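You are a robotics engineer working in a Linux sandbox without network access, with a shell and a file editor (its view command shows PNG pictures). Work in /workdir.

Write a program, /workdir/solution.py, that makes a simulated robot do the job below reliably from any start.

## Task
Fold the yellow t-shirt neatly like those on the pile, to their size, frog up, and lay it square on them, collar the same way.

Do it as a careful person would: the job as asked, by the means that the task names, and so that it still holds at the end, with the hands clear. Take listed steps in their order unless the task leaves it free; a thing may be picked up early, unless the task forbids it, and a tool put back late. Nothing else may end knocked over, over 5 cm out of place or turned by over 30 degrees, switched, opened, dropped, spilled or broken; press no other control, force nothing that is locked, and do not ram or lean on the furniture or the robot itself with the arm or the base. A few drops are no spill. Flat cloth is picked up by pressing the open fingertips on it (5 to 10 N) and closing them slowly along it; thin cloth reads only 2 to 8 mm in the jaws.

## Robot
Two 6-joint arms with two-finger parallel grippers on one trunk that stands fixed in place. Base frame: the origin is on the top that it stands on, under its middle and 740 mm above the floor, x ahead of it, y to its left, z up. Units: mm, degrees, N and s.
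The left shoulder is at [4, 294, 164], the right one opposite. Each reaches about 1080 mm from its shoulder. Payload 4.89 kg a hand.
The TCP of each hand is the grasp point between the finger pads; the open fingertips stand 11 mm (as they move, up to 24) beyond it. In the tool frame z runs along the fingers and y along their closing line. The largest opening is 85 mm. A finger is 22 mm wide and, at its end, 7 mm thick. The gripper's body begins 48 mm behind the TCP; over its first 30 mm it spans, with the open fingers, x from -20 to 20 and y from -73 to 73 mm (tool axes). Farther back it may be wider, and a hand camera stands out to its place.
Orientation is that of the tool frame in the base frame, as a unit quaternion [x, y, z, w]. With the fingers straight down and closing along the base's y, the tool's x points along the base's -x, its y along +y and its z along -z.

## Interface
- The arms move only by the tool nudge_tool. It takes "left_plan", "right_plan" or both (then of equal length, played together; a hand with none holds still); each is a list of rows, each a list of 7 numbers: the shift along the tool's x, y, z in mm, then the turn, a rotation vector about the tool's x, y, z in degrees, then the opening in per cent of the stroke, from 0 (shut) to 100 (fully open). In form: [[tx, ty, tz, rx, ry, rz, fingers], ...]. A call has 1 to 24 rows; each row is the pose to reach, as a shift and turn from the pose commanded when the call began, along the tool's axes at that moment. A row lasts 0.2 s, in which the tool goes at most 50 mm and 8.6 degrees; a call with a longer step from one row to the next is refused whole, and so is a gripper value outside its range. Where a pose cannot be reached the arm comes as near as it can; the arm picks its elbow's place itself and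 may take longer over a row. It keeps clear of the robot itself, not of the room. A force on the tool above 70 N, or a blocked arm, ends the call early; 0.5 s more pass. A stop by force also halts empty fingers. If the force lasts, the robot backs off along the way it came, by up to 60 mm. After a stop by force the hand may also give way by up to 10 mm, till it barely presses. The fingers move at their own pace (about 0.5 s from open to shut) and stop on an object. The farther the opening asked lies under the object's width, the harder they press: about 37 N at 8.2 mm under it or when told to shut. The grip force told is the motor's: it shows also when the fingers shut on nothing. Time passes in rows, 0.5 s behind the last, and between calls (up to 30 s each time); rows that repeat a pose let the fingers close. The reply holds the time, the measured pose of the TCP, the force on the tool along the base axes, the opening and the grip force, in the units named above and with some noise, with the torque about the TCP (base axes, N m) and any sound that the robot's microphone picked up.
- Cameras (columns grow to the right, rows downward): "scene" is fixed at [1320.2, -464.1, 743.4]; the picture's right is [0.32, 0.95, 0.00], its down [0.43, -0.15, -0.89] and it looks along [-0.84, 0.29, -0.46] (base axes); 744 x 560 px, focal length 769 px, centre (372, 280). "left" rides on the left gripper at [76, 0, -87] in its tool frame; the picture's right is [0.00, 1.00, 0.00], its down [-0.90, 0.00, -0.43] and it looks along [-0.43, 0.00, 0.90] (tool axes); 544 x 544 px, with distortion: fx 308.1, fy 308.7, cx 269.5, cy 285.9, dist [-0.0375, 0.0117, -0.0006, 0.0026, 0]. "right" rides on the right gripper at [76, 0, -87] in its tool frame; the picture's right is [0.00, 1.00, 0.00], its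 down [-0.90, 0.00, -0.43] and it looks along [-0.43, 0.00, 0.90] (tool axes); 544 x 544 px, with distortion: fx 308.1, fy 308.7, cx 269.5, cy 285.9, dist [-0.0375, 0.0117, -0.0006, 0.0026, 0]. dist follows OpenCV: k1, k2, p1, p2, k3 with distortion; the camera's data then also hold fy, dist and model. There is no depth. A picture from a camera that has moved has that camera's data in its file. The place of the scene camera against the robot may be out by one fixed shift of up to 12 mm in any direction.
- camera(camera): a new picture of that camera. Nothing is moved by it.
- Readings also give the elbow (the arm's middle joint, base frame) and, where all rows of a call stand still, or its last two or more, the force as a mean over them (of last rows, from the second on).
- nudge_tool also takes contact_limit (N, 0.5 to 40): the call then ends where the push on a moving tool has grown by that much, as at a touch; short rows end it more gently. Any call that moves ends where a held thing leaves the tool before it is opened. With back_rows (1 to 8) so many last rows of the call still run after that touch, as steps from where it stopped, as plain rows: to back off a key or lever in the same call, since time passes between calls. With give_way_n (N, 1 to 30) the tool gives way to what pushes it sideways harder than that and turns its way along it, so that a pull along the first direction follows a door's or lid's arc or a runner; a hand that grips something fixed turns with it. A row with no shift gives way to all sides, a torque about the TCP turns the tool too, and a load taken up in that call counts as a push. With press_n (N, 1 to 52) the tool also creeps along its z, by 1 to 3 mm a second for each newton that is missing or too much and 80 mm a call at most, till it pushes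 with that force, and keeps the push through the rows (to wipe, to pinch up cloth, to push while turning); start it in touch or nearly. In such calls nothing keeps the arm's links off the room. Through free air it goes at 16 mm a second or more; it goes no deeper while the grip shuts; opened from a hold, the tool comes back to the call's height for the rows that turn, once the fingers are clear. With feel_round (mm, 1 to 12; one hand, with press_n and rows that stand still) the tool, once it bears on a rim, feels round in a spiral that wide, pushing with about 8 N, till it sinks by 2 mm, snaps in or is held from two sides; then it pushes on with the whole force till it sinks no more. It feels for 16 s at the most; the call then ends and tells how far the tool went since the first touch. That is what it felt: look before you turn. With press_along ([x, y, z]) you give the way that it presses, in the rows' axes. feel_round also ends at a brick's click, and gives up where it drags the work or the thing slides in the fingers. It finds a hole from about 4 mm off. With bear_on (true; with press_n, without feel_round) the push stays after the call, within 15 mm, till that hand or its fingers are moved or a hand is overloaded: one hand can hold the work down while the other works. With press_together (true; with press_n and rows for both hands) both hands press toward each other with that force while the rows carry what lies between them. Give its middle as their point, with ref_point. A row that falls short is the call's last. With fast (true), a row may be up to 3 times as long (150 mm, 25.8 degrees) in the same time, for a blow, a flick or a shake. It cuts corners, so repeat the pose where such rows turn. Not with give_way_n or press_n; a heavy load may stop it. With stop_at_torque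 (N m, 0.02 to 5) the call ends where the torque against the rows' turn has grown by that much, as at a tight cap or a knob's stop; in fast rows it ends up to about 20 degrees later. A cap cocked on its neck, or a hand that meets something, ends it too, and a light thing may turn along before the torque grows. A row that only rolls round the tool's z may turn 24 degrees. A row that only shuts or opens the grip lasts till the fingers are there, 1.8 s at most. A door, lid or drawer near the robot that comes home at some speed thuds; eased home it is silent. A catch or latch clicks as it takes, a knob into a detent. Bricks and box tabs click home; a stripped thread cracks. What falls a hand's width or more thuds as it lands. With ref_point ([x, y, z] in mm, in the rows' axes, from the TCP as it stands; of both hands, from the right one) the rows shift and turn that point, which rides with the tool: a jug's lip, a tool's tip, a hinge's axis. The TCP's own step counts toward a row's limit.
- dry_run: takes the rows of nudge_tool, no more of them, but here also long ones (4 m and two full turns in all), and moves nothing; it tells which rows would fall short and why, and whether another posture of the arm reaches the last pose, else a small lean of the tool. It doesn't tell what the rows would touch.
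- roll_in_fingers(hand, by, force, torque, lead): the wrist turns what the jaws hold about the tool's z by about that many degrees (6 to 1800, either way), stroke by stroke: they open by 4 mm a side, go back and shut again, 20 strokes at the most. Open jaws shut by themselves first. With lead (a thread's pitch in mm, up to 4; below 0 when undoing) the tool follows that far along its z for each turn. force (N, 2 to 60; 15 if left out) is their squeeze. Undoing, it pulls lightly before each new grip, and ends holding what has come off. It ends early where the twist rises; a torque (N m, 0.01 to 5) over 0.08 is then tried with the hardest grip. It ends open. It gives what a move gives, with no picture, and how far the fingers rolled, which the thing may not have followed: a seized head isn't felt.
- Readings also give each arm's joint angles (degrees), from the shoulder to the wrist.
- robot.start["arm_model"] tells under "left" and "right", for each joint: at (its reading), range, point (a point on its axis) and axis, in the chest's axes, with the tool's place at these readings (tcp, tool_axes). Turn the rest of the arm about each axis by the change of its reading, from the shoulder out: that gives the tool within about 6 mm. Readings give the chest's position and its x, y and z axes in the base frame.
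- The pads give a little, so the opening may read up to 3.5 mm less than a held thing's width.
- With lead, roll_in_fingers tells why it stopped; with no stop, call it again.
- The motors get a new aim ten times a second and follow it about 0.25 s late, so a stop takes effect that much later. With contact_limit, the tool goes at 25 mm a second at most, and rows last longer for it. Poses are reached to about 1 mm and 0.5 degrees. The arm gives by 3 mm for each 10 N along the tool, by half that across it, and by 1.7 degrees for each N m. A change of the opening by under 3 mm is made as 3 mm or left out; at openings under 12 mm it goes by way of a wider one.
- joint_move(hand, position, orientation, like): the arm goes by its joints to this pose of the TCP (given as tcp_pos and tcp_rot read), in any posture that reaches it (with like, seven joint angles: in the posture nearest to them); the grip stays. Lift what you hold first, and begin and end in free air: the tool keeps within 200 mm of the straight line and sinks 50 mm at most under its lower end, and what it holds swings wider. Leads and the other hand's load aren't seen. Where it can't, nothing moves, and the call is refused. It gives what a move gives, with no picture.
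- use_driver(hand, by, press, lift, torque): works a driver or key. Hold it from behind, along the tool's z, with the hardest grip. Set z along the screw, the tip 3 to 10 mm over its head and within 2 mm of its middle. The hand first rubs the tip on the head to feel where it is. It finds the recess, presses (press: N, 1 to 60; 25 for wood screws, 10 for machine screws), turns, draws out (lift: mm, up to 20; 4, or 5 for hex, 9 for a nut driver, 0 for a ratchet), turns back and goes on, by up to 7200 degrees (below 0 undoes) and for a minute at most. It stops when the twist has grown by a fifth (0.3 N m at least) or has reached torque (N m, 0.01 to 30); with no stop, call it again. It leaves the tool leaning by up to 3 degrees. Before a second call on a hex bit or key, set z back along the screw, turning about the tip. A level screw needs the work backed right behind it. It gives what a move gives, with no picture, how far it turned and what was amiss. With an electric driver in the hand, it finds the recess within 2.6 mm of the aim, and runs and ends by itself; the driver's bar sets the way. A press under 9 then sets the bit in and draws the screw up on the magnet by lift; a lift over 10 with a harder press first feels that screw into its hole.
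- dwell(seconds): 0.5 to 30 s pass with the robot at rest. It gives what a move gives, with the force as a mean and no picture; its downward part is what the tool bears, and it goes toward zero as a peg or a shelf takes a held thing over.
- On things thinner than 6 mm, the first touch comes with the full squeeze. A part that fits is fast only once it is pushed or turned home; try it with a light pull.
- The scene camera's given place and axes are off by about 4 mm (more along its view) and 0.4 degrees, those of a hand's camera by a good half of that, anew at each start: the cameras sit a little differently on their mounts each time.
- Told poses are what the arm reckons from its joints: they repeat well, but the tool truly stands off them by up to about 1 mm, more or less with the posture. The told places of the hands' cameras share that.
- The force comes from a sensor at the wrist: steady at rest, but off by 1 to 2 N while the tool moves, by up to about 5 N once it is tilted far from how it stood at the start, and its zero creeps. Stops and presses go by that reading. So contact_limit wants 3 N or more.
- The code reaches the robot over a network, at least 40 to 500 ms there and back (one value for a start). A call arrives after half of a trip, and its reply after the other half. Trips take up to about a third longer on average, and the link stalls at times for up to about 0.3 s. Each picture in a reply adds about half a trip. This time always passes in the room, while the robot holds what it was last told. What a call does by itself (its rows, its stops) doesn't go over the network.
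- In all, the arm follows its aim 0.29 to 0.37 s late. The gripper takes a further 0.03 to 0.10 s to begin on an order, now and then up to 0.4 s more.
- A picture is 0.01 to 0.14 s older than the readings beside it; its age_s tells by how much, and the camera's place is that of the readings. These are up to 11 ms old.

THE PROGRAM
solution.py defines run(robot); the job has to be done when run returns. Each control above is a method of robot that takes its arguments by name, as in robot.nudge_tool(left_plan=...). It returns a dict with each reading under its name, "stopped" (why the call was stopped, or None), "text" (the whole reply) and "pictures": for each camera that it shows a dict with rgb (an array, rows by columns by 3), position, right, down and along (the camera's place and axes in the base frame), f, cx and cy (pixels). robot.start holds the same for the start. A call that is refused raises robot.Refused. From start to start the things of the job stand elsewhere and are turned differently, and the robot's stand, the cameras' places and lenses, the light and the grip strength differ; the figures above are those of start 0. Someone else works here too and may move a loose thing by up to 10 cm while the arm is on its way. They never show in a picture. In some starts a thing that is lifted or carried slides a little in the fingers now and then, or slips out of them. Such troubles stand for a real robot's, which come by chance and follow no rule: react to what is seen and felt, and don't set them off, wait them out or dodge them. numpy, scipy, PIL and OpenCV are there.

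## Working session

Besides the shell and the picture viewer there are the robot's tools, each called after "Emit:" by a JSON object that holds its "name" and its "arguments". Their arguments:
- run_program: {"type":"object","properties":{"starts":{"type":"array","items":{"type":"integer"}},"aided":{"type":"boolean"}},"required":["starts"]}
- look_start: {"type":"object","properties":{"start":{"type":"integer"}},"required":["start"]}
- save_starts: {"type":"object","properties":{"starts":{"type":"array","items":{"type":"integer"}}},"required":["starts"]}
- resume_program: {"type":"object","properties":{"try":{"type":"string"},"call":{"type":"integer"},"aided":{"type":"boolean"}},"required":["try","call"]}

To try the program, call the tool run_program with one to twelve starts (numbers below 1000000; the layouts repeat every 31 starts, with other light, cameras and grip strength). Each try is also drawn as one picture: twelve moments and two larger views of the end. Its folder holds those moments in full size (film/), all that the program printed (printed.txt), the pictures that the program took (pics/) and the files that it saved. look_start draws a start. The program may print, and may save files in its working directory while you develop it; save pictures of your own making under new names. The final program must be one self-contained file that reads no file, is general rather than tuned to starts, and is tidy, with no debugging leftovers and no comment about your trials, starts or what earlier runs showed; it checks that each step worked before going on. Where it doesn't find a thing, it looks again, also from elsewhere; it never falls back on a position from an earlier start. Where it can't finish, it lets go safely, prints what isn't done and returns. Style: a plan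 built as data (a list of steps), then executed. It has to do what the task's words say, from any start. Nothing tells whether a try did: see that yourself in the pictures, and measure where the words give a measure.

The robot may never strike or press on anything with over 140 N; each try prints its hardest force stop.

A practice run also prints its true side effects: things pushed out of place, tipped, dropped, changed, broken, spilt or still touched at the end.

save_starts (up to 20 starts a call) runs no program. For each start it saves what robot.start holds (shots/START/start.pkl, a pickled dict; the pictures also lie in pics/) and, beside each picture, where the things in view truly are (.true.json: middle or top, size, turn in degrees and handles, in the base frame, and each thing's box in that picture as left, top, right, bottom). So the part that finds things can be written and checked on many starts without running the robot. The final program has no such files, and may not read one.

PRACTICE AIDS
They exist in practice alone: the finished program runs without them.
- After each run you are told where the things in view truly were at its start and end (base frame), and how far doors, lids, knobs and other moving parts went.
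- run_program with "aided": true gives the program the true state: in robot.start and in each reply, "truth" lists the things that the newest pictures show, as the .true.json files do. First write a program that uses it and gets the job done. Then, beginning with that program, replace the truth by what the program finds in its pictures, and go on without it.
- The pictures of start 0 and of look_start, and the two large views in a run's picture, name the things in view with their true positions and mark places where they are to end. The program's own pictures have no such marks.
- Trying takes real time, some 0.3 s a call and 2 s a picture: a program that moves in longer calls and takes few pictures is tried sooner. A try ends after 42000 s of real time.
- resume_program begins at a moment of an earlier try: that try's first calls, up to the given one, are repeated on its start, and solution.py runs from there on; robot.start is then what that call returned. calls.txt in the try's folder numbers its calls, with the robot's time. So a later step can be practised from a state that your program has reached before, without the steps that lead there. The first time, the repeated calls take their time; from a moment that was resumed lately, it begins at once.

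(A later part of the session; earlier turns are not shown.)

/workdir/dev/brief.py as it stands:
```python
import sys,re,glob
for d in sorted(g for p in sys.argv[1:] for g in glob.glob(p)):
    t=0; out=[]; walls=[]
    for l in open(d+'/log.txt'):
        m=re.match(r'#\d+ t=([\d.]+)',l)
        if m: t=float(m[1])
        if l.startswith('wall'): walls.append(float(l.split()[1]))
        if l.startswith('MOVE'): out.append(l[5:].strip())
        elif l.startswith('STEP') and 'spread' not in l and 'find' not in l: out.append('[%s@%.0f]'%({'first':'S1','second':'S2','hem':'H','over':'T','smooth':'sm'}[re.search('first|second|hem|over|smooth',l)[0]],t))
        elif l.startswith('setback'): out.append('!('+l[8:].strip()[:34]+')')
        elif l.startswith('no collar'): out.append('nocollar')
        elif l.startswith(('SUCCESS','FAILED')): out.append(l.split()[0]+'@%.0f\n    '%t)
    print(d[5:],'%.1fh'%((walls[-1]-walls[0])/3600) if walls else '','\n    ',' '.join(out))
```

View /workdir/view/a.png

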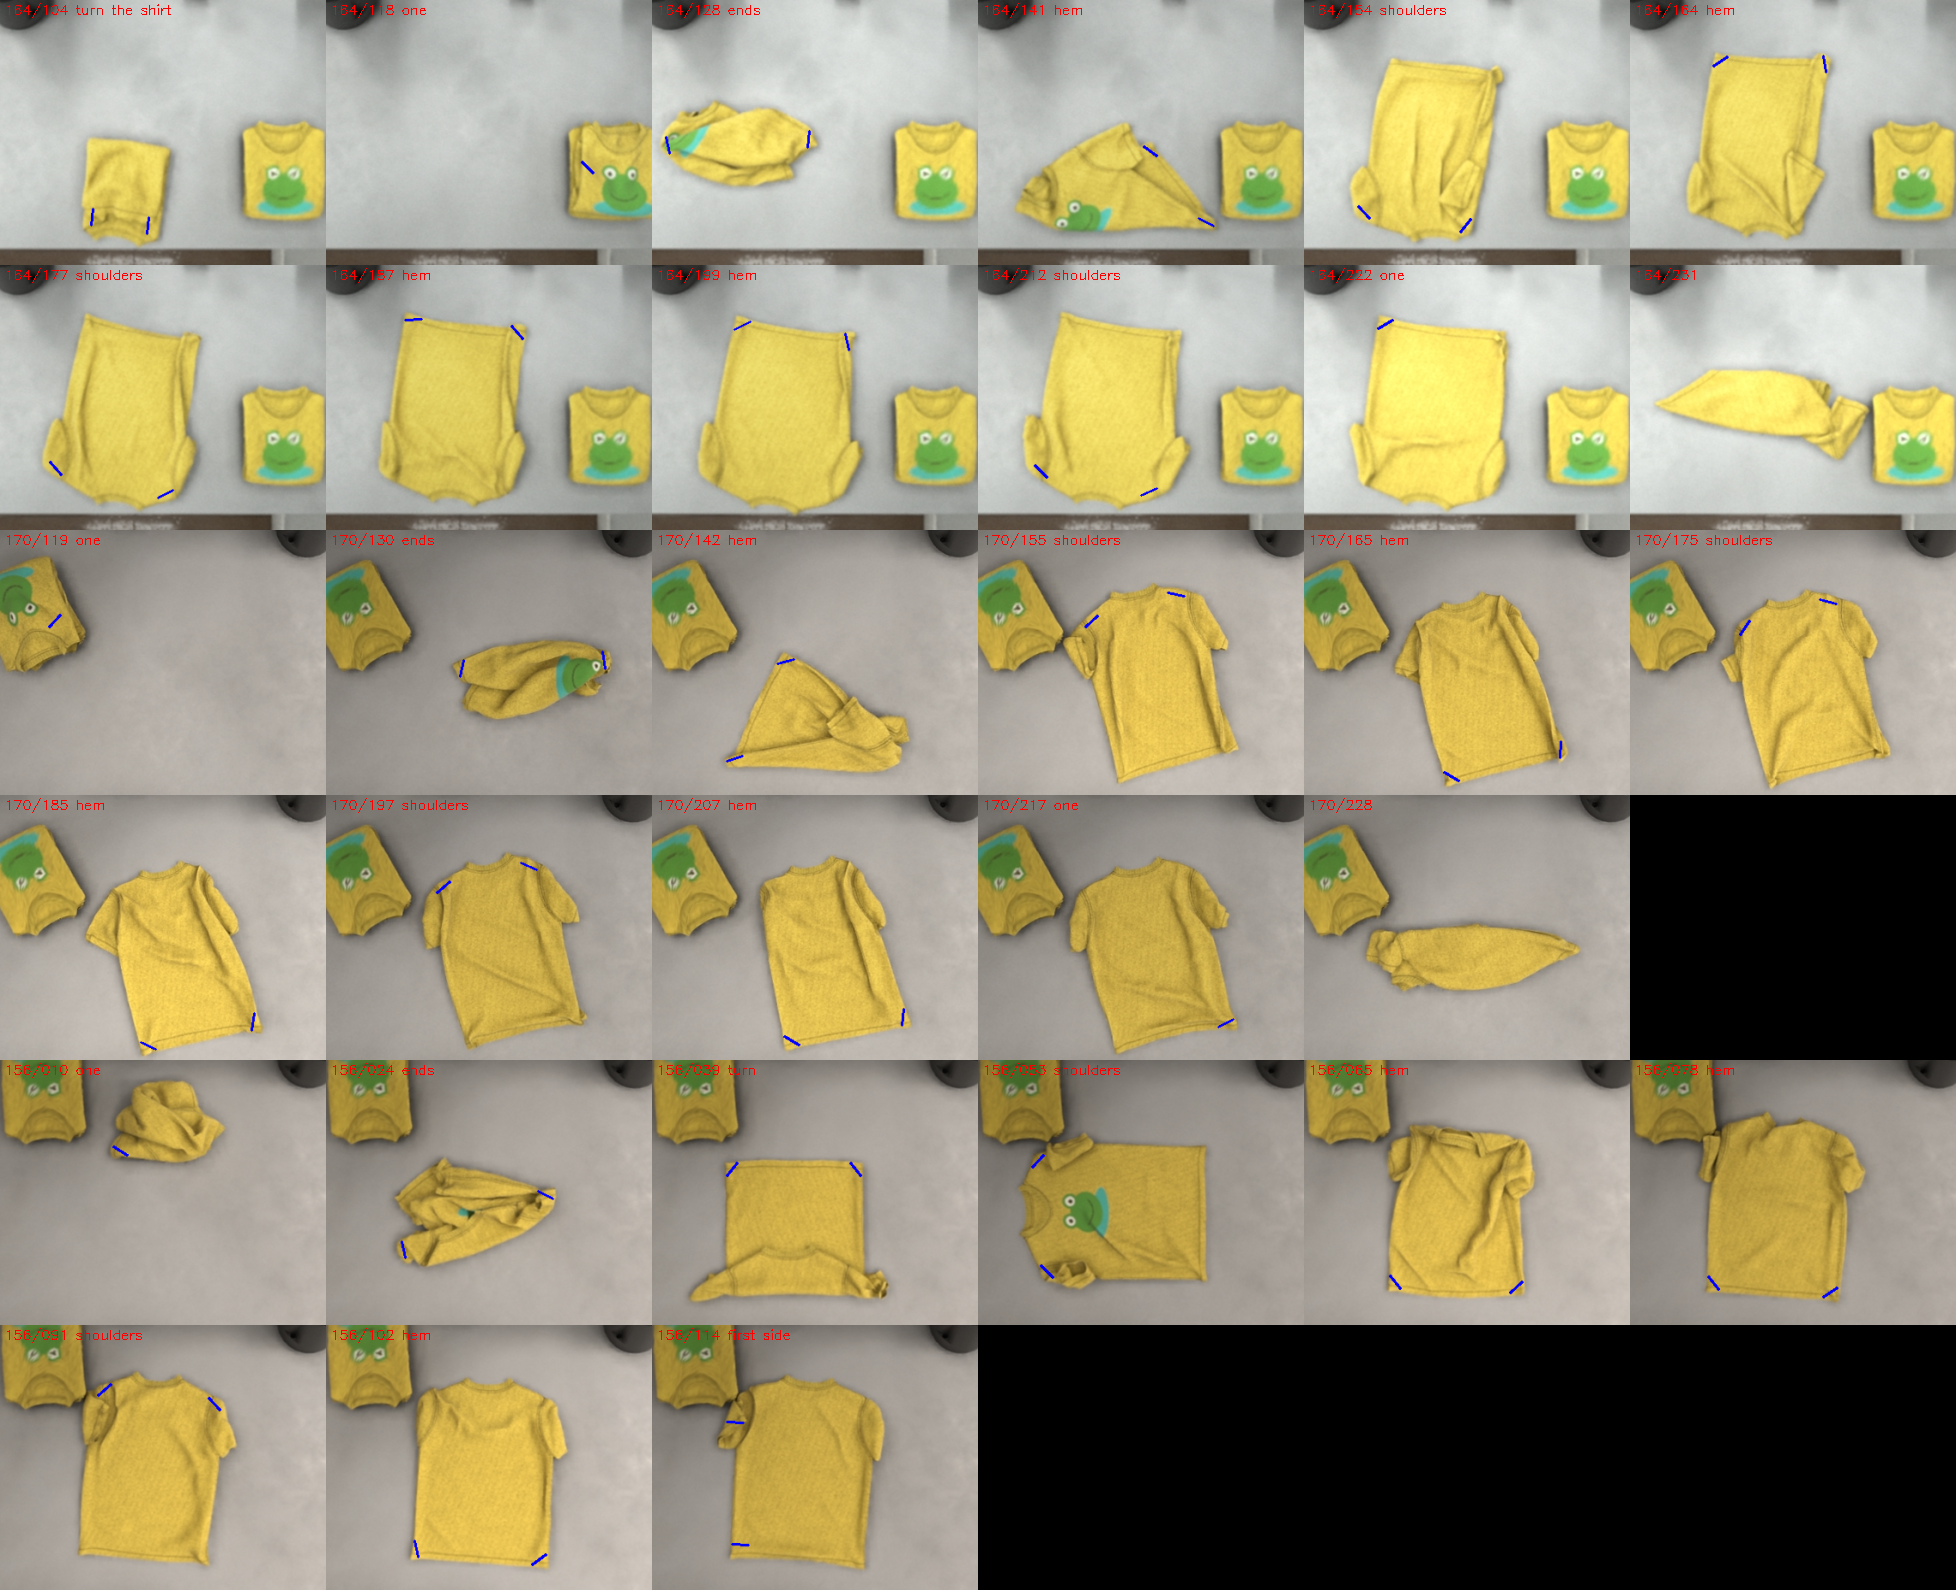

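```bash
cd /workdir && python3 dev/brief.py 'runs/018*' 'runs/019*' 'runs/020*' | grep -v "^ *$" | paste - - | cut -c1-200; python3 dev/seq.py 6 runs/022_start160 runs/022_start176
```

```text
018_start62 1.6h 	     one ends deepest hem [S1@93] [S2@109] [H@128] [T@144]
018_start63 2.1h 	     one ends top ends deepest turn top ends deepest
018_start64 2.0h 	     one ends deepest one ends deepest one ends deepest
018_start65 2.0h 	     one ends deepest hem [S1@109] [S2@132] [H@155] [T@178] [sm@205]
018_start69 2.4h 	     one ends deepest one ends deepest top hem [S1@215] [S2@239] [H@266] !(a pinch came up empty) [H@285] [T@302] [sm@328]
018_start71 2.1h 	     one ends deepest one ends deepest hem top top
018_start75 1.7h 	     one ends hem [S1@76] [S2@93] [H@114] [T@135] [sm@162]
018_start78 2.0h 	     one ends turn top top top one ends deepest
018_start82 1.9h 	     one ends deepest hem [S1@107] [S2@128] [H@154] [T@176] !(stopped in row 13 (left hand): the)
018_start84 2.2h 	     one ends deepest turn top top top one ends
018_start88 1.9h 	     one ends deepest one ends deepest one ends !(a pinch came up empty) one
018_start91 2.1h 	     one ends top top top one ends deepest turn
019_start100 1.6h 	     one ends hem shoulders hem [S1@146] [S2@170] [S2@191] [H@211] !(the arms cannot reach a carry) [H@216] !(the arms cannot reach a carry) [H@222] !(the arms cannot reach a carry)
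019_start102 0.0h 	     one ends
019_start103 0.0h 	     one ends
019_start109 2.0h 	     one ends sleeves hem [S1@119] [S2@142] [H@159] [T@180] [sm@213]
019_start113 0.0h 	     one ends
019_start115 2.3h 	     one ends turn shoulders hem [S1@127] [S2@148] [H@169] [T@195] !(a pinch missed some of the layers) [T@210] [sm@239]
019_start93 1.9h 	     one ends sleeves hem [S1@116] [S2@141] [H@164] [T@183] [sm@214]
019_start94 1.9h 	     one ends turn shoulders ends sleeves hem hem
019_start95 0.0h 	     one ends
019_start96 1.6h 	     one ends hem [S1@76] [S2@97] [H@118] [T@139] [sm@164]
019_start98 2.0h 	     one ends sleeves hem [S1@122] [S2@142] [H@166] [T@189] [sm@220]
019_start99 2.5h 	     one ends !(stopped in row 10 (left hand): the) one ends hem shoulders hem [S1@211] [S2@235] [H@255] [T@279] [sm@310]
020_start124 2.8h 	     one ends sleeves hem shoulders hem [S1@201] [S2@222] [H@246] [T@274] [sm@308]
020_start125 0.0h 	     one ends turn shoulders
020_start127 2.5h 	     one ends sleeves hem [S1@121] [S2@141] [H@160] [T@183] [sm@213] [sm@225] [sm@237] [sm@249] [sm@261] [sm@272] [sm@284] [sm@296]
020_start128 2.3h 	     one turn ends hem [S1@130] [S2@156] [H@180] [T@205]
020_start130 2.2h 	     one ends hem [S1@94] [S2@119] [H@142] [T@166] [sm@224]
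020_start131 2.0h 	     one ends sleeves sleeves hem [S1@148] [S2@168] [H@193] !(a pinch came up empty)
020_start133 1.9h 	     one ends sleeves sleeves one ends hem
020_start136 2.5h 	     one ends turn shoulders hem [S1@142] [S2@164] [H@189] [T@214]
020_start140 2.8h 	     one turn ends turn shoulders hem [S1@182] [S2@208] [H@234] [T@255] [sm@289] [sm@300]
020_start145 0.0h 	     one ends turn shoulders turn
020_start146 2.9h 	     one ends sleeves hem [S1@117] [S2@141] [H@171] [T@200] [sm@235] [sm@251] [sm@264] [sm@279] [sm@301] [sm@314] [sm@328] [sm@342]
020_start150 0.8h 	     one ends !(a pinch came up empty) one !(the arms have no room for a move) one !(the right hand fell short) one !(the arms have no room for a move) one !(the arms cannot reach a
```

View /workdir/view/a.png

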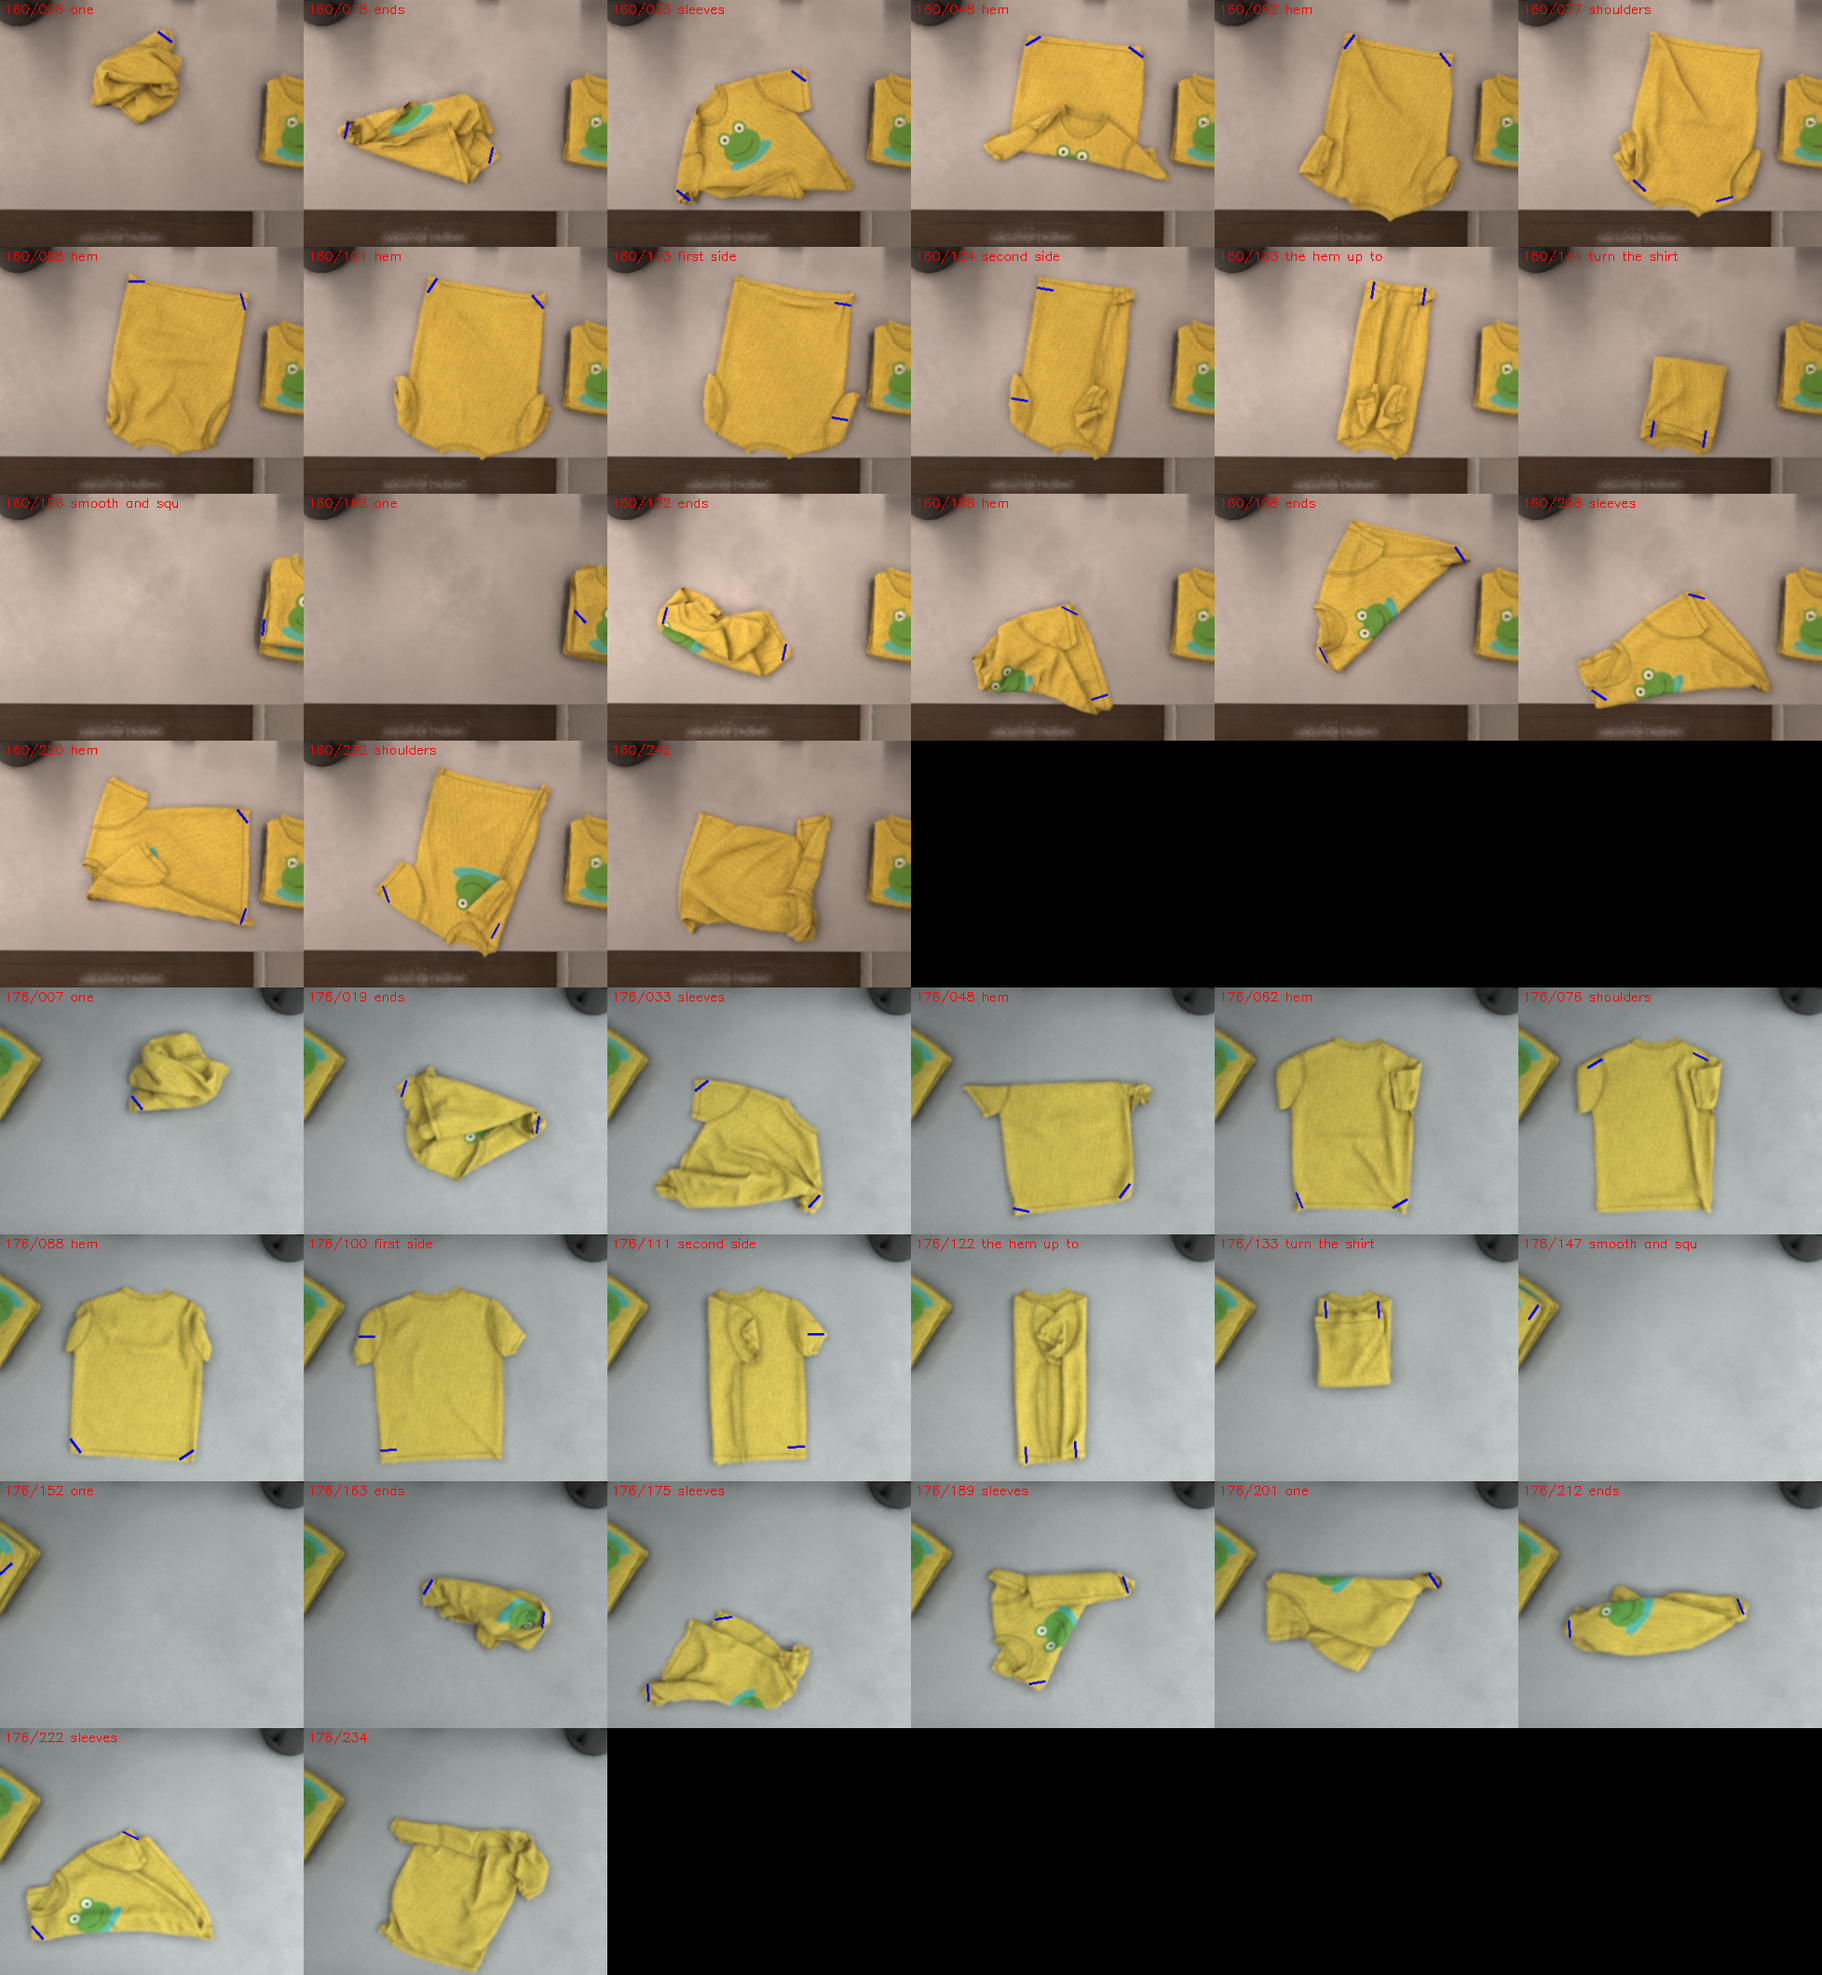

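```bash
cd /workdir; wc -l dev/*.py; cat mk.sh; cat dev/core.py
```

```text
    21 dev/body.py
    13 dev/brief.py
    18 dev/collar.py
   374 dev/core.py
    12 dev/crop.py
    26 dev/devwrap.py
    25 dev/dry.py
    35 dev/dry2.py
    34 dev/dry3.py
    24 dev/dry4.py
    20 dev/dry5.py
    15 dev/e1.py
    32 dev/e2.py
    42 dev/e3.py
    28 dev/e4.py
    49 dev/e5.py
    14 dev/e6.py
    10 dev/e7.py
    21 dev/ends.py
    36 dev/fake.py
    34 dev/gate.py
    26 dev/grips.py
   125 dev/handle.py
   497 dev/job.py
   275 dev/job8.py
     1 dev/keys.py
    19 dev/kin.py
    26 dev/laid.py
     9 dev/ld.py
    65 dev/lib0.py
    21 dev/main.py
    25 dev/masks.py
    15 dev/neck.py
    25 dev/neck2.py
    18 dev/nudge.py
    19 dev/onpile.py
    25 dev/packets.py
    70 dev/plan.py
    33 dev/r1.py
    29 dev/r2.py
     7 dev/r3.py
    33 dev/rx.py
    44 dev/seq.py
    21 dev/show.py
    16 dev/smoke.py
    20 dev/steps.py
    80 dev/t.py
    15 dev/vis0.py
   296 dev/vision.py
    12 dev/why.py
    39 dev/wrinkle.py
     9 dev/zoom.py
  2798 total
#!/bin/bash
cd /workdir/dev; cat "$@" > ../solution.py
import itertools
import re
from dataclasses import dataclass, replace
from functools import partial
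from typing import Callable

import cv2
import numpy as np
from scipy import ndimage, optimize
from scipy.spatial.transform import Rotation

HANDS = ("left", "right")
SIDE = {"left": 1.0, "right": -1.0}
DOWN = np.diag([-1.0, 1.0, -1.0])
UP = np.array([0.0, 0.0, 1.0])
TIP = 24.0            # shut fingertips beyond the TCP
STROKE = 85.0
FINGER = 7.0          # a fingertip's thickness
OPENING = 32.0        # a pinch starts from this opening
RUB = 2.0             # fingers that move a little as they shut do not stick to the table
WALL = 550.0          # the hands stay over their own table, and so do the elbows where a wall stands
LOW = 310.0           # what stands on a table ahead may be this high
MOST_LEAN = 64.0
ROW_MM, ROW_DEG = 48.0, 8.0
CLOTH_ROWS, FREE_ROWS = 12, 21       # rows in one call, with the hands on the cloth and clear of it


class Setback(Exception):
    """A move did not go as planned."""


# ---------------------------------------------------------------- geometry

def unit(v):
    v = np.asarray(v, float)
    return v / max(np.linalg.norm(v), 1e-9)


def heading(v):
    return float(np.degrees(np.arctan2(v[1], v[0])))


def direction(angle):
    return np.array([np.cos(np.radians(angle)), np.sin(np.radians(angle))])


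def across(v):
    return np.array([-v[1], v[0]])


def wrap(angle, period=360.0):
    return (angle + period / 2) % period - period / 2


def at(xy, z):
    return np.array([xy[0], xy[1], z], float)


def tool_axes(yaw, lean):
    """Tool frames for yaws and leans (degrees that the wrist leans along x and y)."""
    lean = np.atleast_2d(lean)
    tilt = Rotation.from_rotvec(np.c_[-lean[:, 1], lean[:, 0], np.zeros(len(lean))], degrees=True)
    return (tilt * Rotation.from_rotvec(np.multiply.outer(yaw, UP), degrees=True)).as_matrix() @ DOWN


def tcp_offset(axes, opening):
    """From the place between the fingertips, at the height of their lowest corner, to the TCP."""
    dip = 11 * np.abs(axes[..., 2, 0]) + (opening / 2 + FINGER) * np.abs(axes[..., 2, 1])
    return np.multiply.outer(dip, UP) - TIP * axes[..., 2]


def yaw_and_lean(axes):
    back = -axes[:, 2]
    lean = unit(back[:2]) * np.degrees(np.arccos(np.clip(back[2], -1, 1)))
    level = DOWN @ tool_axes(0.0, lean)[0].T @ axes
    return heading(-level[:2, 0]), lean


# ---------------------------------------------------------------- arm model

TOOL_BALLS = np.array([[0, 0, -185, 48], [0, 0, -130, 52], [0, 0, -75, 40], [0, 42, -50, 24],
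                       [0, -42, -50, 24], [82, 0, -110, 30], [-38, 0, -85, 24], [0, 0, -260, 50]], float)
RADII = np.r_[92, 88, 58, 62, 72, 76, 66, 50, 52, 60, 56, 48, TOOL_BALLS[:, 3], 16, 16]
ELBOW, WRIST = 6, 9
MAST = np.array([[25, 0, 65, 47]] + [[-0.24 * z + 12, 0, z, 22] for z in range(130, 900, 50)], float)


@dataclass
class Space:
    """How far each elbow may go to its side, and how far ahead the arms may go low down."""
    side: dict
    front: float = 2000.0


def gaps(a, radii_a, b, radii_b):
    """Least gap between two sets of balls, for each pose of the first."""
    apart = np.linalg.norm(a[:, :, None] - b, axis=-1)
    return (apart - radii_a[:, None] - radii_b).min(axis=(1, 2))


def arm_balls(hand, tip, yaw, lean, opening, space):
    """Balls that cover the arm in these tool poses, and its room (mm) to each of its limits."""
    s = SIDE[hand]
    base = np.array([60.0, 420.0 * s, 164.0])
    axes = tool_axes(yaw, lean)
    z = axes[:, :, 2]
    tcp = tip - TIP * z
    hub = tcp - 242 * z - base
    radius = np.hypot(hub[:, 0], hub[:, 1])
    turn = np.arctan2(hub[:, 1], hub[:, 0]) + s * np.arcsin(134 / np.maximum(radius, 135))
    out = np.c_[np.cos(turn), np.sin(turn), np.zeros(len(turn))]
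    inward = -s * np.cross(UP, out)
    link = -s * np.cross(z, inward)
    link /= np.linalg.norm(link, axis=1, keepdims=True)
    wrist = hub - 100 * link
    far, high = (wrist * out).sum(1), wrist[:, 2]
    span = np.hypot(far, high)
    bend = np.arccos(np.clip((span ** 2 - 425 ** 2 - 392 ** 2) / (2 * 425 * 392), -1, 1))
    rise = np.arctan2(far, high) - np.arctan2(392 * np.sin(bend), 425 + 392 * np.cos(bend))
    roll = np.degrees(np.arctan2((np.cross(link, -axes[:, :, 0]) * z).sum(1), -(link * axes[:, :, 0]).sum(1)))
    upright_roll = np.degrees(turn) - yaw
    roll = upright_roll + wrap(roll - upright_roll)
    upper = 425 * (np.sin(rise)[:, None] * out + np.cos(rise)[:, None] * UP)
    elbow = upper + 7 * inward
    knuckle = wrist - 127 * inward
    links = [0 * upper - 100 * UP] + [138 * inward + upper * t for t in np.linspace(0, 1, 5)]
    links += [elbow + (knuckle - elbow) * t for t in np.linspace(0, 1, 4)] + [wrist, hub]
    tool = np.r_[TOOL_BALLS[:, :3], [[0, sign * (opening / 2 + FINGER), 0] for sign in (1, -1)]]
    balls = np.concatenate([np.stack(links, 1) + base, tcp[:, None] + tool @ axes.transpose(0, 2, 1)], 1)
    wide = np.abs(balls[:, :, 1])
    to_wall = space.side[hand] - np.maximum(wide[:, ELBOW] + 18 + np.abs(out[:, :2]) @ [34, 62], wide[:, WRIST] + 72)
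    room = np.stack([
        805 - span, span - 168, radius - 178, 3 * (168 - np.abs(roll)),
        np.maximum(space.front - balls[:, :, 0] - RADII, balls[:, :, 2] - RADII - LOW).min(1),
        np.minimum(to_wall, 2 * to_wall),
        (WALL - wide[:, WRIST + 1:] - RADII[WRIST + 1:]).min(1),
        (balls[:, WRIST:-2, 2] - RADII[WRIST:-2]).min(1) + 10,
        gaps(balls[:, 1:], RADII[1:], MAST[:, :3], MAST[:, 3]) - 5,
        gaps(balls[:, WRIST + 1:], RADII[WRIST + 1:], balls[:, None, :4], RADII[:4]) - 8], 1)
    return balls, room


def crowding(room, comfort=12.0):
    return (np.maximum(comfort - room, 0) ** 2).sum(-1)


# ---------------------------------------------------------------- motion

@dataclass
class Way:
    """A waypoint of one hand: fingertip place, yaw, opening (mm), lean, and how far the lean may differ."""
    tip: np.ndarray
    yaw: float
    opening: float
    lean: tuple = (0.0, 0.0)
    slack: float = MOST_LEAN
    level: bool = False       # for a pinch: keep both fingertips at one height, and lean little
    speed: float = ROW_MM

    def vector(self):
        return np.r_[self.tip, self.yaw, self.opening, self.lean]

    def leans(self):
        if self.level:
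            return self.lean + np.arange(-(self.slack // 5), self.slack // 5 + 1)[:, None] * 5 * direction(self.yaw)
        steps = np.arange(-(self.slack // 9), self.slack // 9 + 1) * 9
        grid = np.stack(np.meshgrid(steps, steps), -1).reshape(-1, 2)
        grid = self.lean + grid[np.hypot(*grid.T) <= self.slack]
        return grid[np.hypot(*grid.T) <= MOST_LEAN]


def refine(paths, fineness=1):
    """Cuts the hands' paths into short parts; returns the nodes and where the given waypoints lie among them."""
    nodes = {hand: [path[0]] for hand, path in paths.items()}
    marks = [0]
    for k in range(1, len(paths["left"])):
        steps = [np.abs(path[k].vector() - path[k - 1].vector()) for path in paths.values()]
        parts = fineness * (1 + int(max(max(np.linalg.norm(step[:3]) / 90, step[3] / 28) for step in steps)))
        for hand, path in paths.items():
            a, b = path[k - 1], path[k]
            for t in np.arange(1, parts) / parts:
                v = a.vector() + t * (b.vector() - a.vector())
                free = MOST_LEAN if v[2] > 110 and max(a.slack, b.slack) > 0 else max(a.slack, b.slack)
                nodes[hand].append(Way(v[:3], v[3], v[4], v[5:], free, speed=b.speed))
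            nodes[hand].append(b)
        marks.append(marks[-1] + parts)
    return nodes, marks


def gap_between(balls, others):
    return gaps(balls[:, 1:], RADII[1:], others[..., 1:, :], RADII[1:]) - 8


def room_along(poses, space):
    """For each of a run of poses of both hands, the arms' room to each of their limits."""
    (left, left_room), (right, right_room) = (
        arm_balls(hand, poses[hand][:, :3], poses[hand][:, 3], poses[hand][:, 5:], poses[hand][-1, 4], space) for hand in HANDS)
    return np.c_[left_room, right_room, gap_between(left, right[:, None])]


def choose_leans(nodes, space, largest_step=180.0):
    """Leans the tools along their paths so that both arms keep clear; returns the poses and how awkward they are."""
    options = {}
    for hand, ways in nodes.items():
        options[hand] = []
        for way in ways:
            leans = way.leans()
            balls, room = arm_balls(hand, way.tip, way.yaw, leans, way.opening, space)
            extra = np.linalg.norm(leans - way.lean, axis=1)
            options[hand].append((leans, balls, crowding(room) + 0.05 * extra ** 2 + way.level * np.maximum(extra - 14, 0) ** 2))
    chosen, costs = {}, {}
    for hand, other in (HANDS, HANDS[::-1]) * 2:
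        total, links = np.zeros(1), []
        for k, (leans, balls, cost) in enumerate(options[hand]):
            if other in chosen:
                cost = cost + crowding(gap_between(balls, options[other][k][1][chosen[other][k]])[:, None])
            change = np.linalg.norm(options[hand][max(k - 1, 0)][0][:, None] - leans, axis=-1)
            step = total[:, None] + 0.1 * change ** 2 + 100 * np.maximum(change - largest_step, 0) ** 2
            links.append(step.argmin(0))
            total = step.min(0) + cost
        picks, costs[hand] = [int(total.argmin())], total.min()
        for link in links[:0:-1]:
            picks.append(int(link[picks[-1]]))
        chosen[hand] = picks[::-1]
    poses = {hand: np.array([replace(way, lean=option[0][i]).vector()
                             for way, option, i in zip(nodes[hand], options[hand], chosen[hand])]) for hand in HANDS}
    return poses, sum(costs.values())


class Arms:
    """Moves both hands through waypoints given in the base frame."""

    def __init__(self, robot):
        self.robot = robot
        self.reading = robot.start
        self.space = Space(dict.fromkeys(HANDS, WALL))
        self.pose = {}
        for hand in HANDS:
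            self.pose[hand] = Way(np.zeros(3), 0.0, 0.0 if self.reading[hand + "_finger_force"] > 5 else self.width(hand))
            self.follow(hand, True)

    def time(self):
        return self.reading["t"] - self.robot.start["t"]

    def width(self, hand):
        return float(self.reading[hand + "_gripper_width"])

    def force(self, hand):
        return np.array(self.reading[hand + "_force"])

    def holds(self, hand):
        return self.width(hand) > 0.9

    def follow(self, hand, turned):
        """Brings the commanded pose, which the rows count from, in line with the reading."""
        way = self.pose[hand]
        axes = Rotation.from_quat(self.reading[hand + "_tcp_rot"]).as_matrix()
        yaw, lean = yaw_and_lean(axes)
        if turned or max(abs(wrap(yaw - way.yaw)), *np.abs(lean - way.lean)) > 2:
            way = replace(way, yaw=way.yaw + wrap(yaw - way.yaw), lean=lean)
        axes = tool_axes(way.yaw, way.lean)[0]
        push = -self.force(hand) @ axes[:, 2]
        tcp = np.array(self.reading[hand + "_tcp_pos"]) + axes[:, 2] * (0.3 * push if push > 3 else 0)
        self.pose[hand] = replace(way, tip=tcp - tcp_offset(axes, way.opening))

    def here(self, hand):
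        return replace(self.pose[hand], slack=0.0, level=False, speed=ROW_MM)

    def plan(self, paths, upto=None, fineness=1):
        """Rows (pose vectors) for each hand up to a waypoint, the arms' least room, and how awkward the paths are."""
        count = len(next(iter(paths.values())))
        full = {hand: [self.here(hand)] + list(paths.get(hand, [self.here(hand)] * count)) for hand in HANDS}
        nodes, marks = refine(full, fineness)
        poses, cost = choose_leans(nodes, self.space, 180.0 if fineness == 1 else 14.0)
        effort = np.zeros(marks[-1])
        for hand in paths:
            change = np.diff(poses[hand], axis=0)
            twist = (across(poses[hand][1:, 5:].T) * change[:, 5:].T).sum(0) / 110
            turn = np.hypot(np.abs(change[:, 3]) + np.abs(twist), np.hypot(*change[:, 5:].T))
            shift = np.linalg.norm(change[:, :3], axis=1) + 0.8 * np.hypot(*change[:, 5:].T)
            effort = np.maximum.reduce([effort, turn / (ROW_DEG - 0.5), np.abs(change[:, 4]) / 40,
                                        shift / [way.speed for way in nodes[hand][1:]]])
        clock = np.r_[0, np.cumsum(effort + 1e-3)]
        times = np.concatenate([[0]] + [np.linspace(clock[a], clock[b], int(clock[b] - clock[a]) + 2)[1:]
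                                        for a, b in zip(marks, marks[1:][:upto])])
        rows = {hand: np.stack([np.interp(times, clock, column) for column in poses[hand].T], 1) for hand in HANDS}
        room = room_along(rows, self.space)
        # a tight start does not count as long as it gets no tighter
        room = np.where(room > room[0] - 3, np.maximum(room, 5), room).min()
        plan = {hand: rows[hand][1:] for hand in paths}, room, cost / fineness + 10 * len(times) + 10 * min(room, 0) ** 2
        if room < -6 and fineness == 1:
            return max(plan, self.plan(paths, upto, 3), key=lambda option: option[1])
        return plan

    def relative(self, hand, poses):
        """Pose vectors as rows that count from the hand's commanded pose."""
        way = self.pose[hand]
        start = tool_axes(way.yaw, way.lean)[0]
        axes = tool_axes(poses[:, 3], poses[:, 5:])
        shifts = (poses[:, :3] + tcp_offset(axes, poses[:, 4]) - way.tip - tcp_offset(start, way.opening)) @ start
        turns = Rotation.from_matrix(start.T @ axes).as_rotvec(degrees=True)
        return np.c_[shifts, turns, np.clip(poses[:, 4] / STROKE * 100, 0, 100)].round(3)

    def call(self, rows, **options):
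        """Plays rows in one call; returns why it was stopped, if it was, and how many of the rows were played."""
        plans = {hand: self.relative(hand, poses) for hand, poses in rows.items()}
        leads = int(max(max(np.linalg.norm(plan[0, :3]) / 49.5, np.linalg.norm(plan[0, 3:6]) / 8.5) for plan in plans.values()))
        shares = np.c_[np.outer(np.arange(1, leads + 1) / (leads + 1), np.ones(6)), np.ones(leads)]
        played = len(next(iter(rows.values())))
        try:
            self.reading = self.robot.nudge_tool(
                **{hand + "_plan": np.r_[shares * plan[0], plan].tolist() for hand, plan in plans.items()}, **options)
            stopped = self.reading["stopped"]
        except self.robot.Refused as refusal:
            self.reading = self.robot.dwell(seconds=0.5)
            stopped = str(refusal)
        short = re.search(r"out of reach.*?row (\d+)", self.reading["text"])
        if short:
            played = int(np.clip(int(short[1]) - leads, 1, played))
        for hand, poses in rows.items():
            v = poses[played - 1]
            shut = stopped and self.width(hand) < 15
            self.pose[hand] = Way(v[:3], v[3], 0.0 if shut else v[4], v[5:])
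            self.follow(hand, bool(stopped or short))
            if not stopped and not options and np.linalg.norm(self.pose[hand].tip - v[:3]) > 40:
                stopped = "the %s hand fell short" % hand
        return stopped, played

    def send(self, rows, most=CLOTH_ROWS, **options):
        """Plays rows, going on past those that the arms only come near to; returns why they were stopped, if they were."""
        left, stopped = np.arange(len(next(iter(rows.values())))), None
        while len(left) and not stopped:
            part = np.array_split(left, -(-len(left) // most))[0]
            stopped, played = self.call({hand: poses[part] for hand, poses in rows.items()}, **options)
            left = left[played:]
        return stopped

    def pinch(self, hands, force):
        """Presses the open fingers on the cloth, gathers it between them and shuts them."""
        self.send({hand: np.array([self.pose[hand].vector()] * 3 + [self.closed(hand, 5 + self.pose[hand].opening / 5, RUB)])
                   for hand in hands}, press_n=force)
        self.send({hand: np.array([self.closed(hand, 0.0, -RUB)] * 4) for hand in hands})

    def closed(self, hand, opening, rub):
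        """The pose vector that closes a hand's fingers at the height it has, rubbing them a little sideways."""
        way = self.pose[hand]
        axes = tool_axes(way.yaw, way.lean)[0]
        shift = tcp_offset(axes, way.opening) - tcp_offset(axes, opening) + at(rub * direction(way.yaw), 0)
        return replace(way, tip=way.tip + shift, opening=opening).vector()

    def play(self, plan, **options):
        rows, room, _ = plan
        if room < -15:
            raise Setback("the arms have no room for a move")
        stopped = self.send(rows, **options)
        if stopped and not ("contact_limit" in options and "as was asked" in stopped):
            raise Setback(stopped)

    def move(self, paths, upto=None, **options):
        self.play(self.plan(paths, upto), **options)

    def travel(self, paths):
        """Takes the empty hands to their paths and along them, one after the other where that gives more room."""
        plans = [self.plan(paths)]
        if plans[0][1] < 5:
            for first, second in (HANDS, HANDS[::-1]):
                waiting = replace(self.here(second), slack=45.0 if self.pose[second].tip[2] > 60 else 0.0)
                plans.append(self.plan({first: paths[first][:1] + paths[first], second: [waiting] + paths[second]}))
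            home = {hand: [Way(np.array([430.0, 290 * SIDE[hand], 300.0]), 0.0, self.pose[hand].opening)] for hand in HANDS}
            plans.append(self.plan({hand: home[hand] + paths[hand] for hand in HANDS}))
        self.play(min(plans, key=lambda plan: plan[2]), most=FREE_ROWS)

    def picture(self, camera):
        return self.robot.camera(camera=camera)["pictures"][camera]
```

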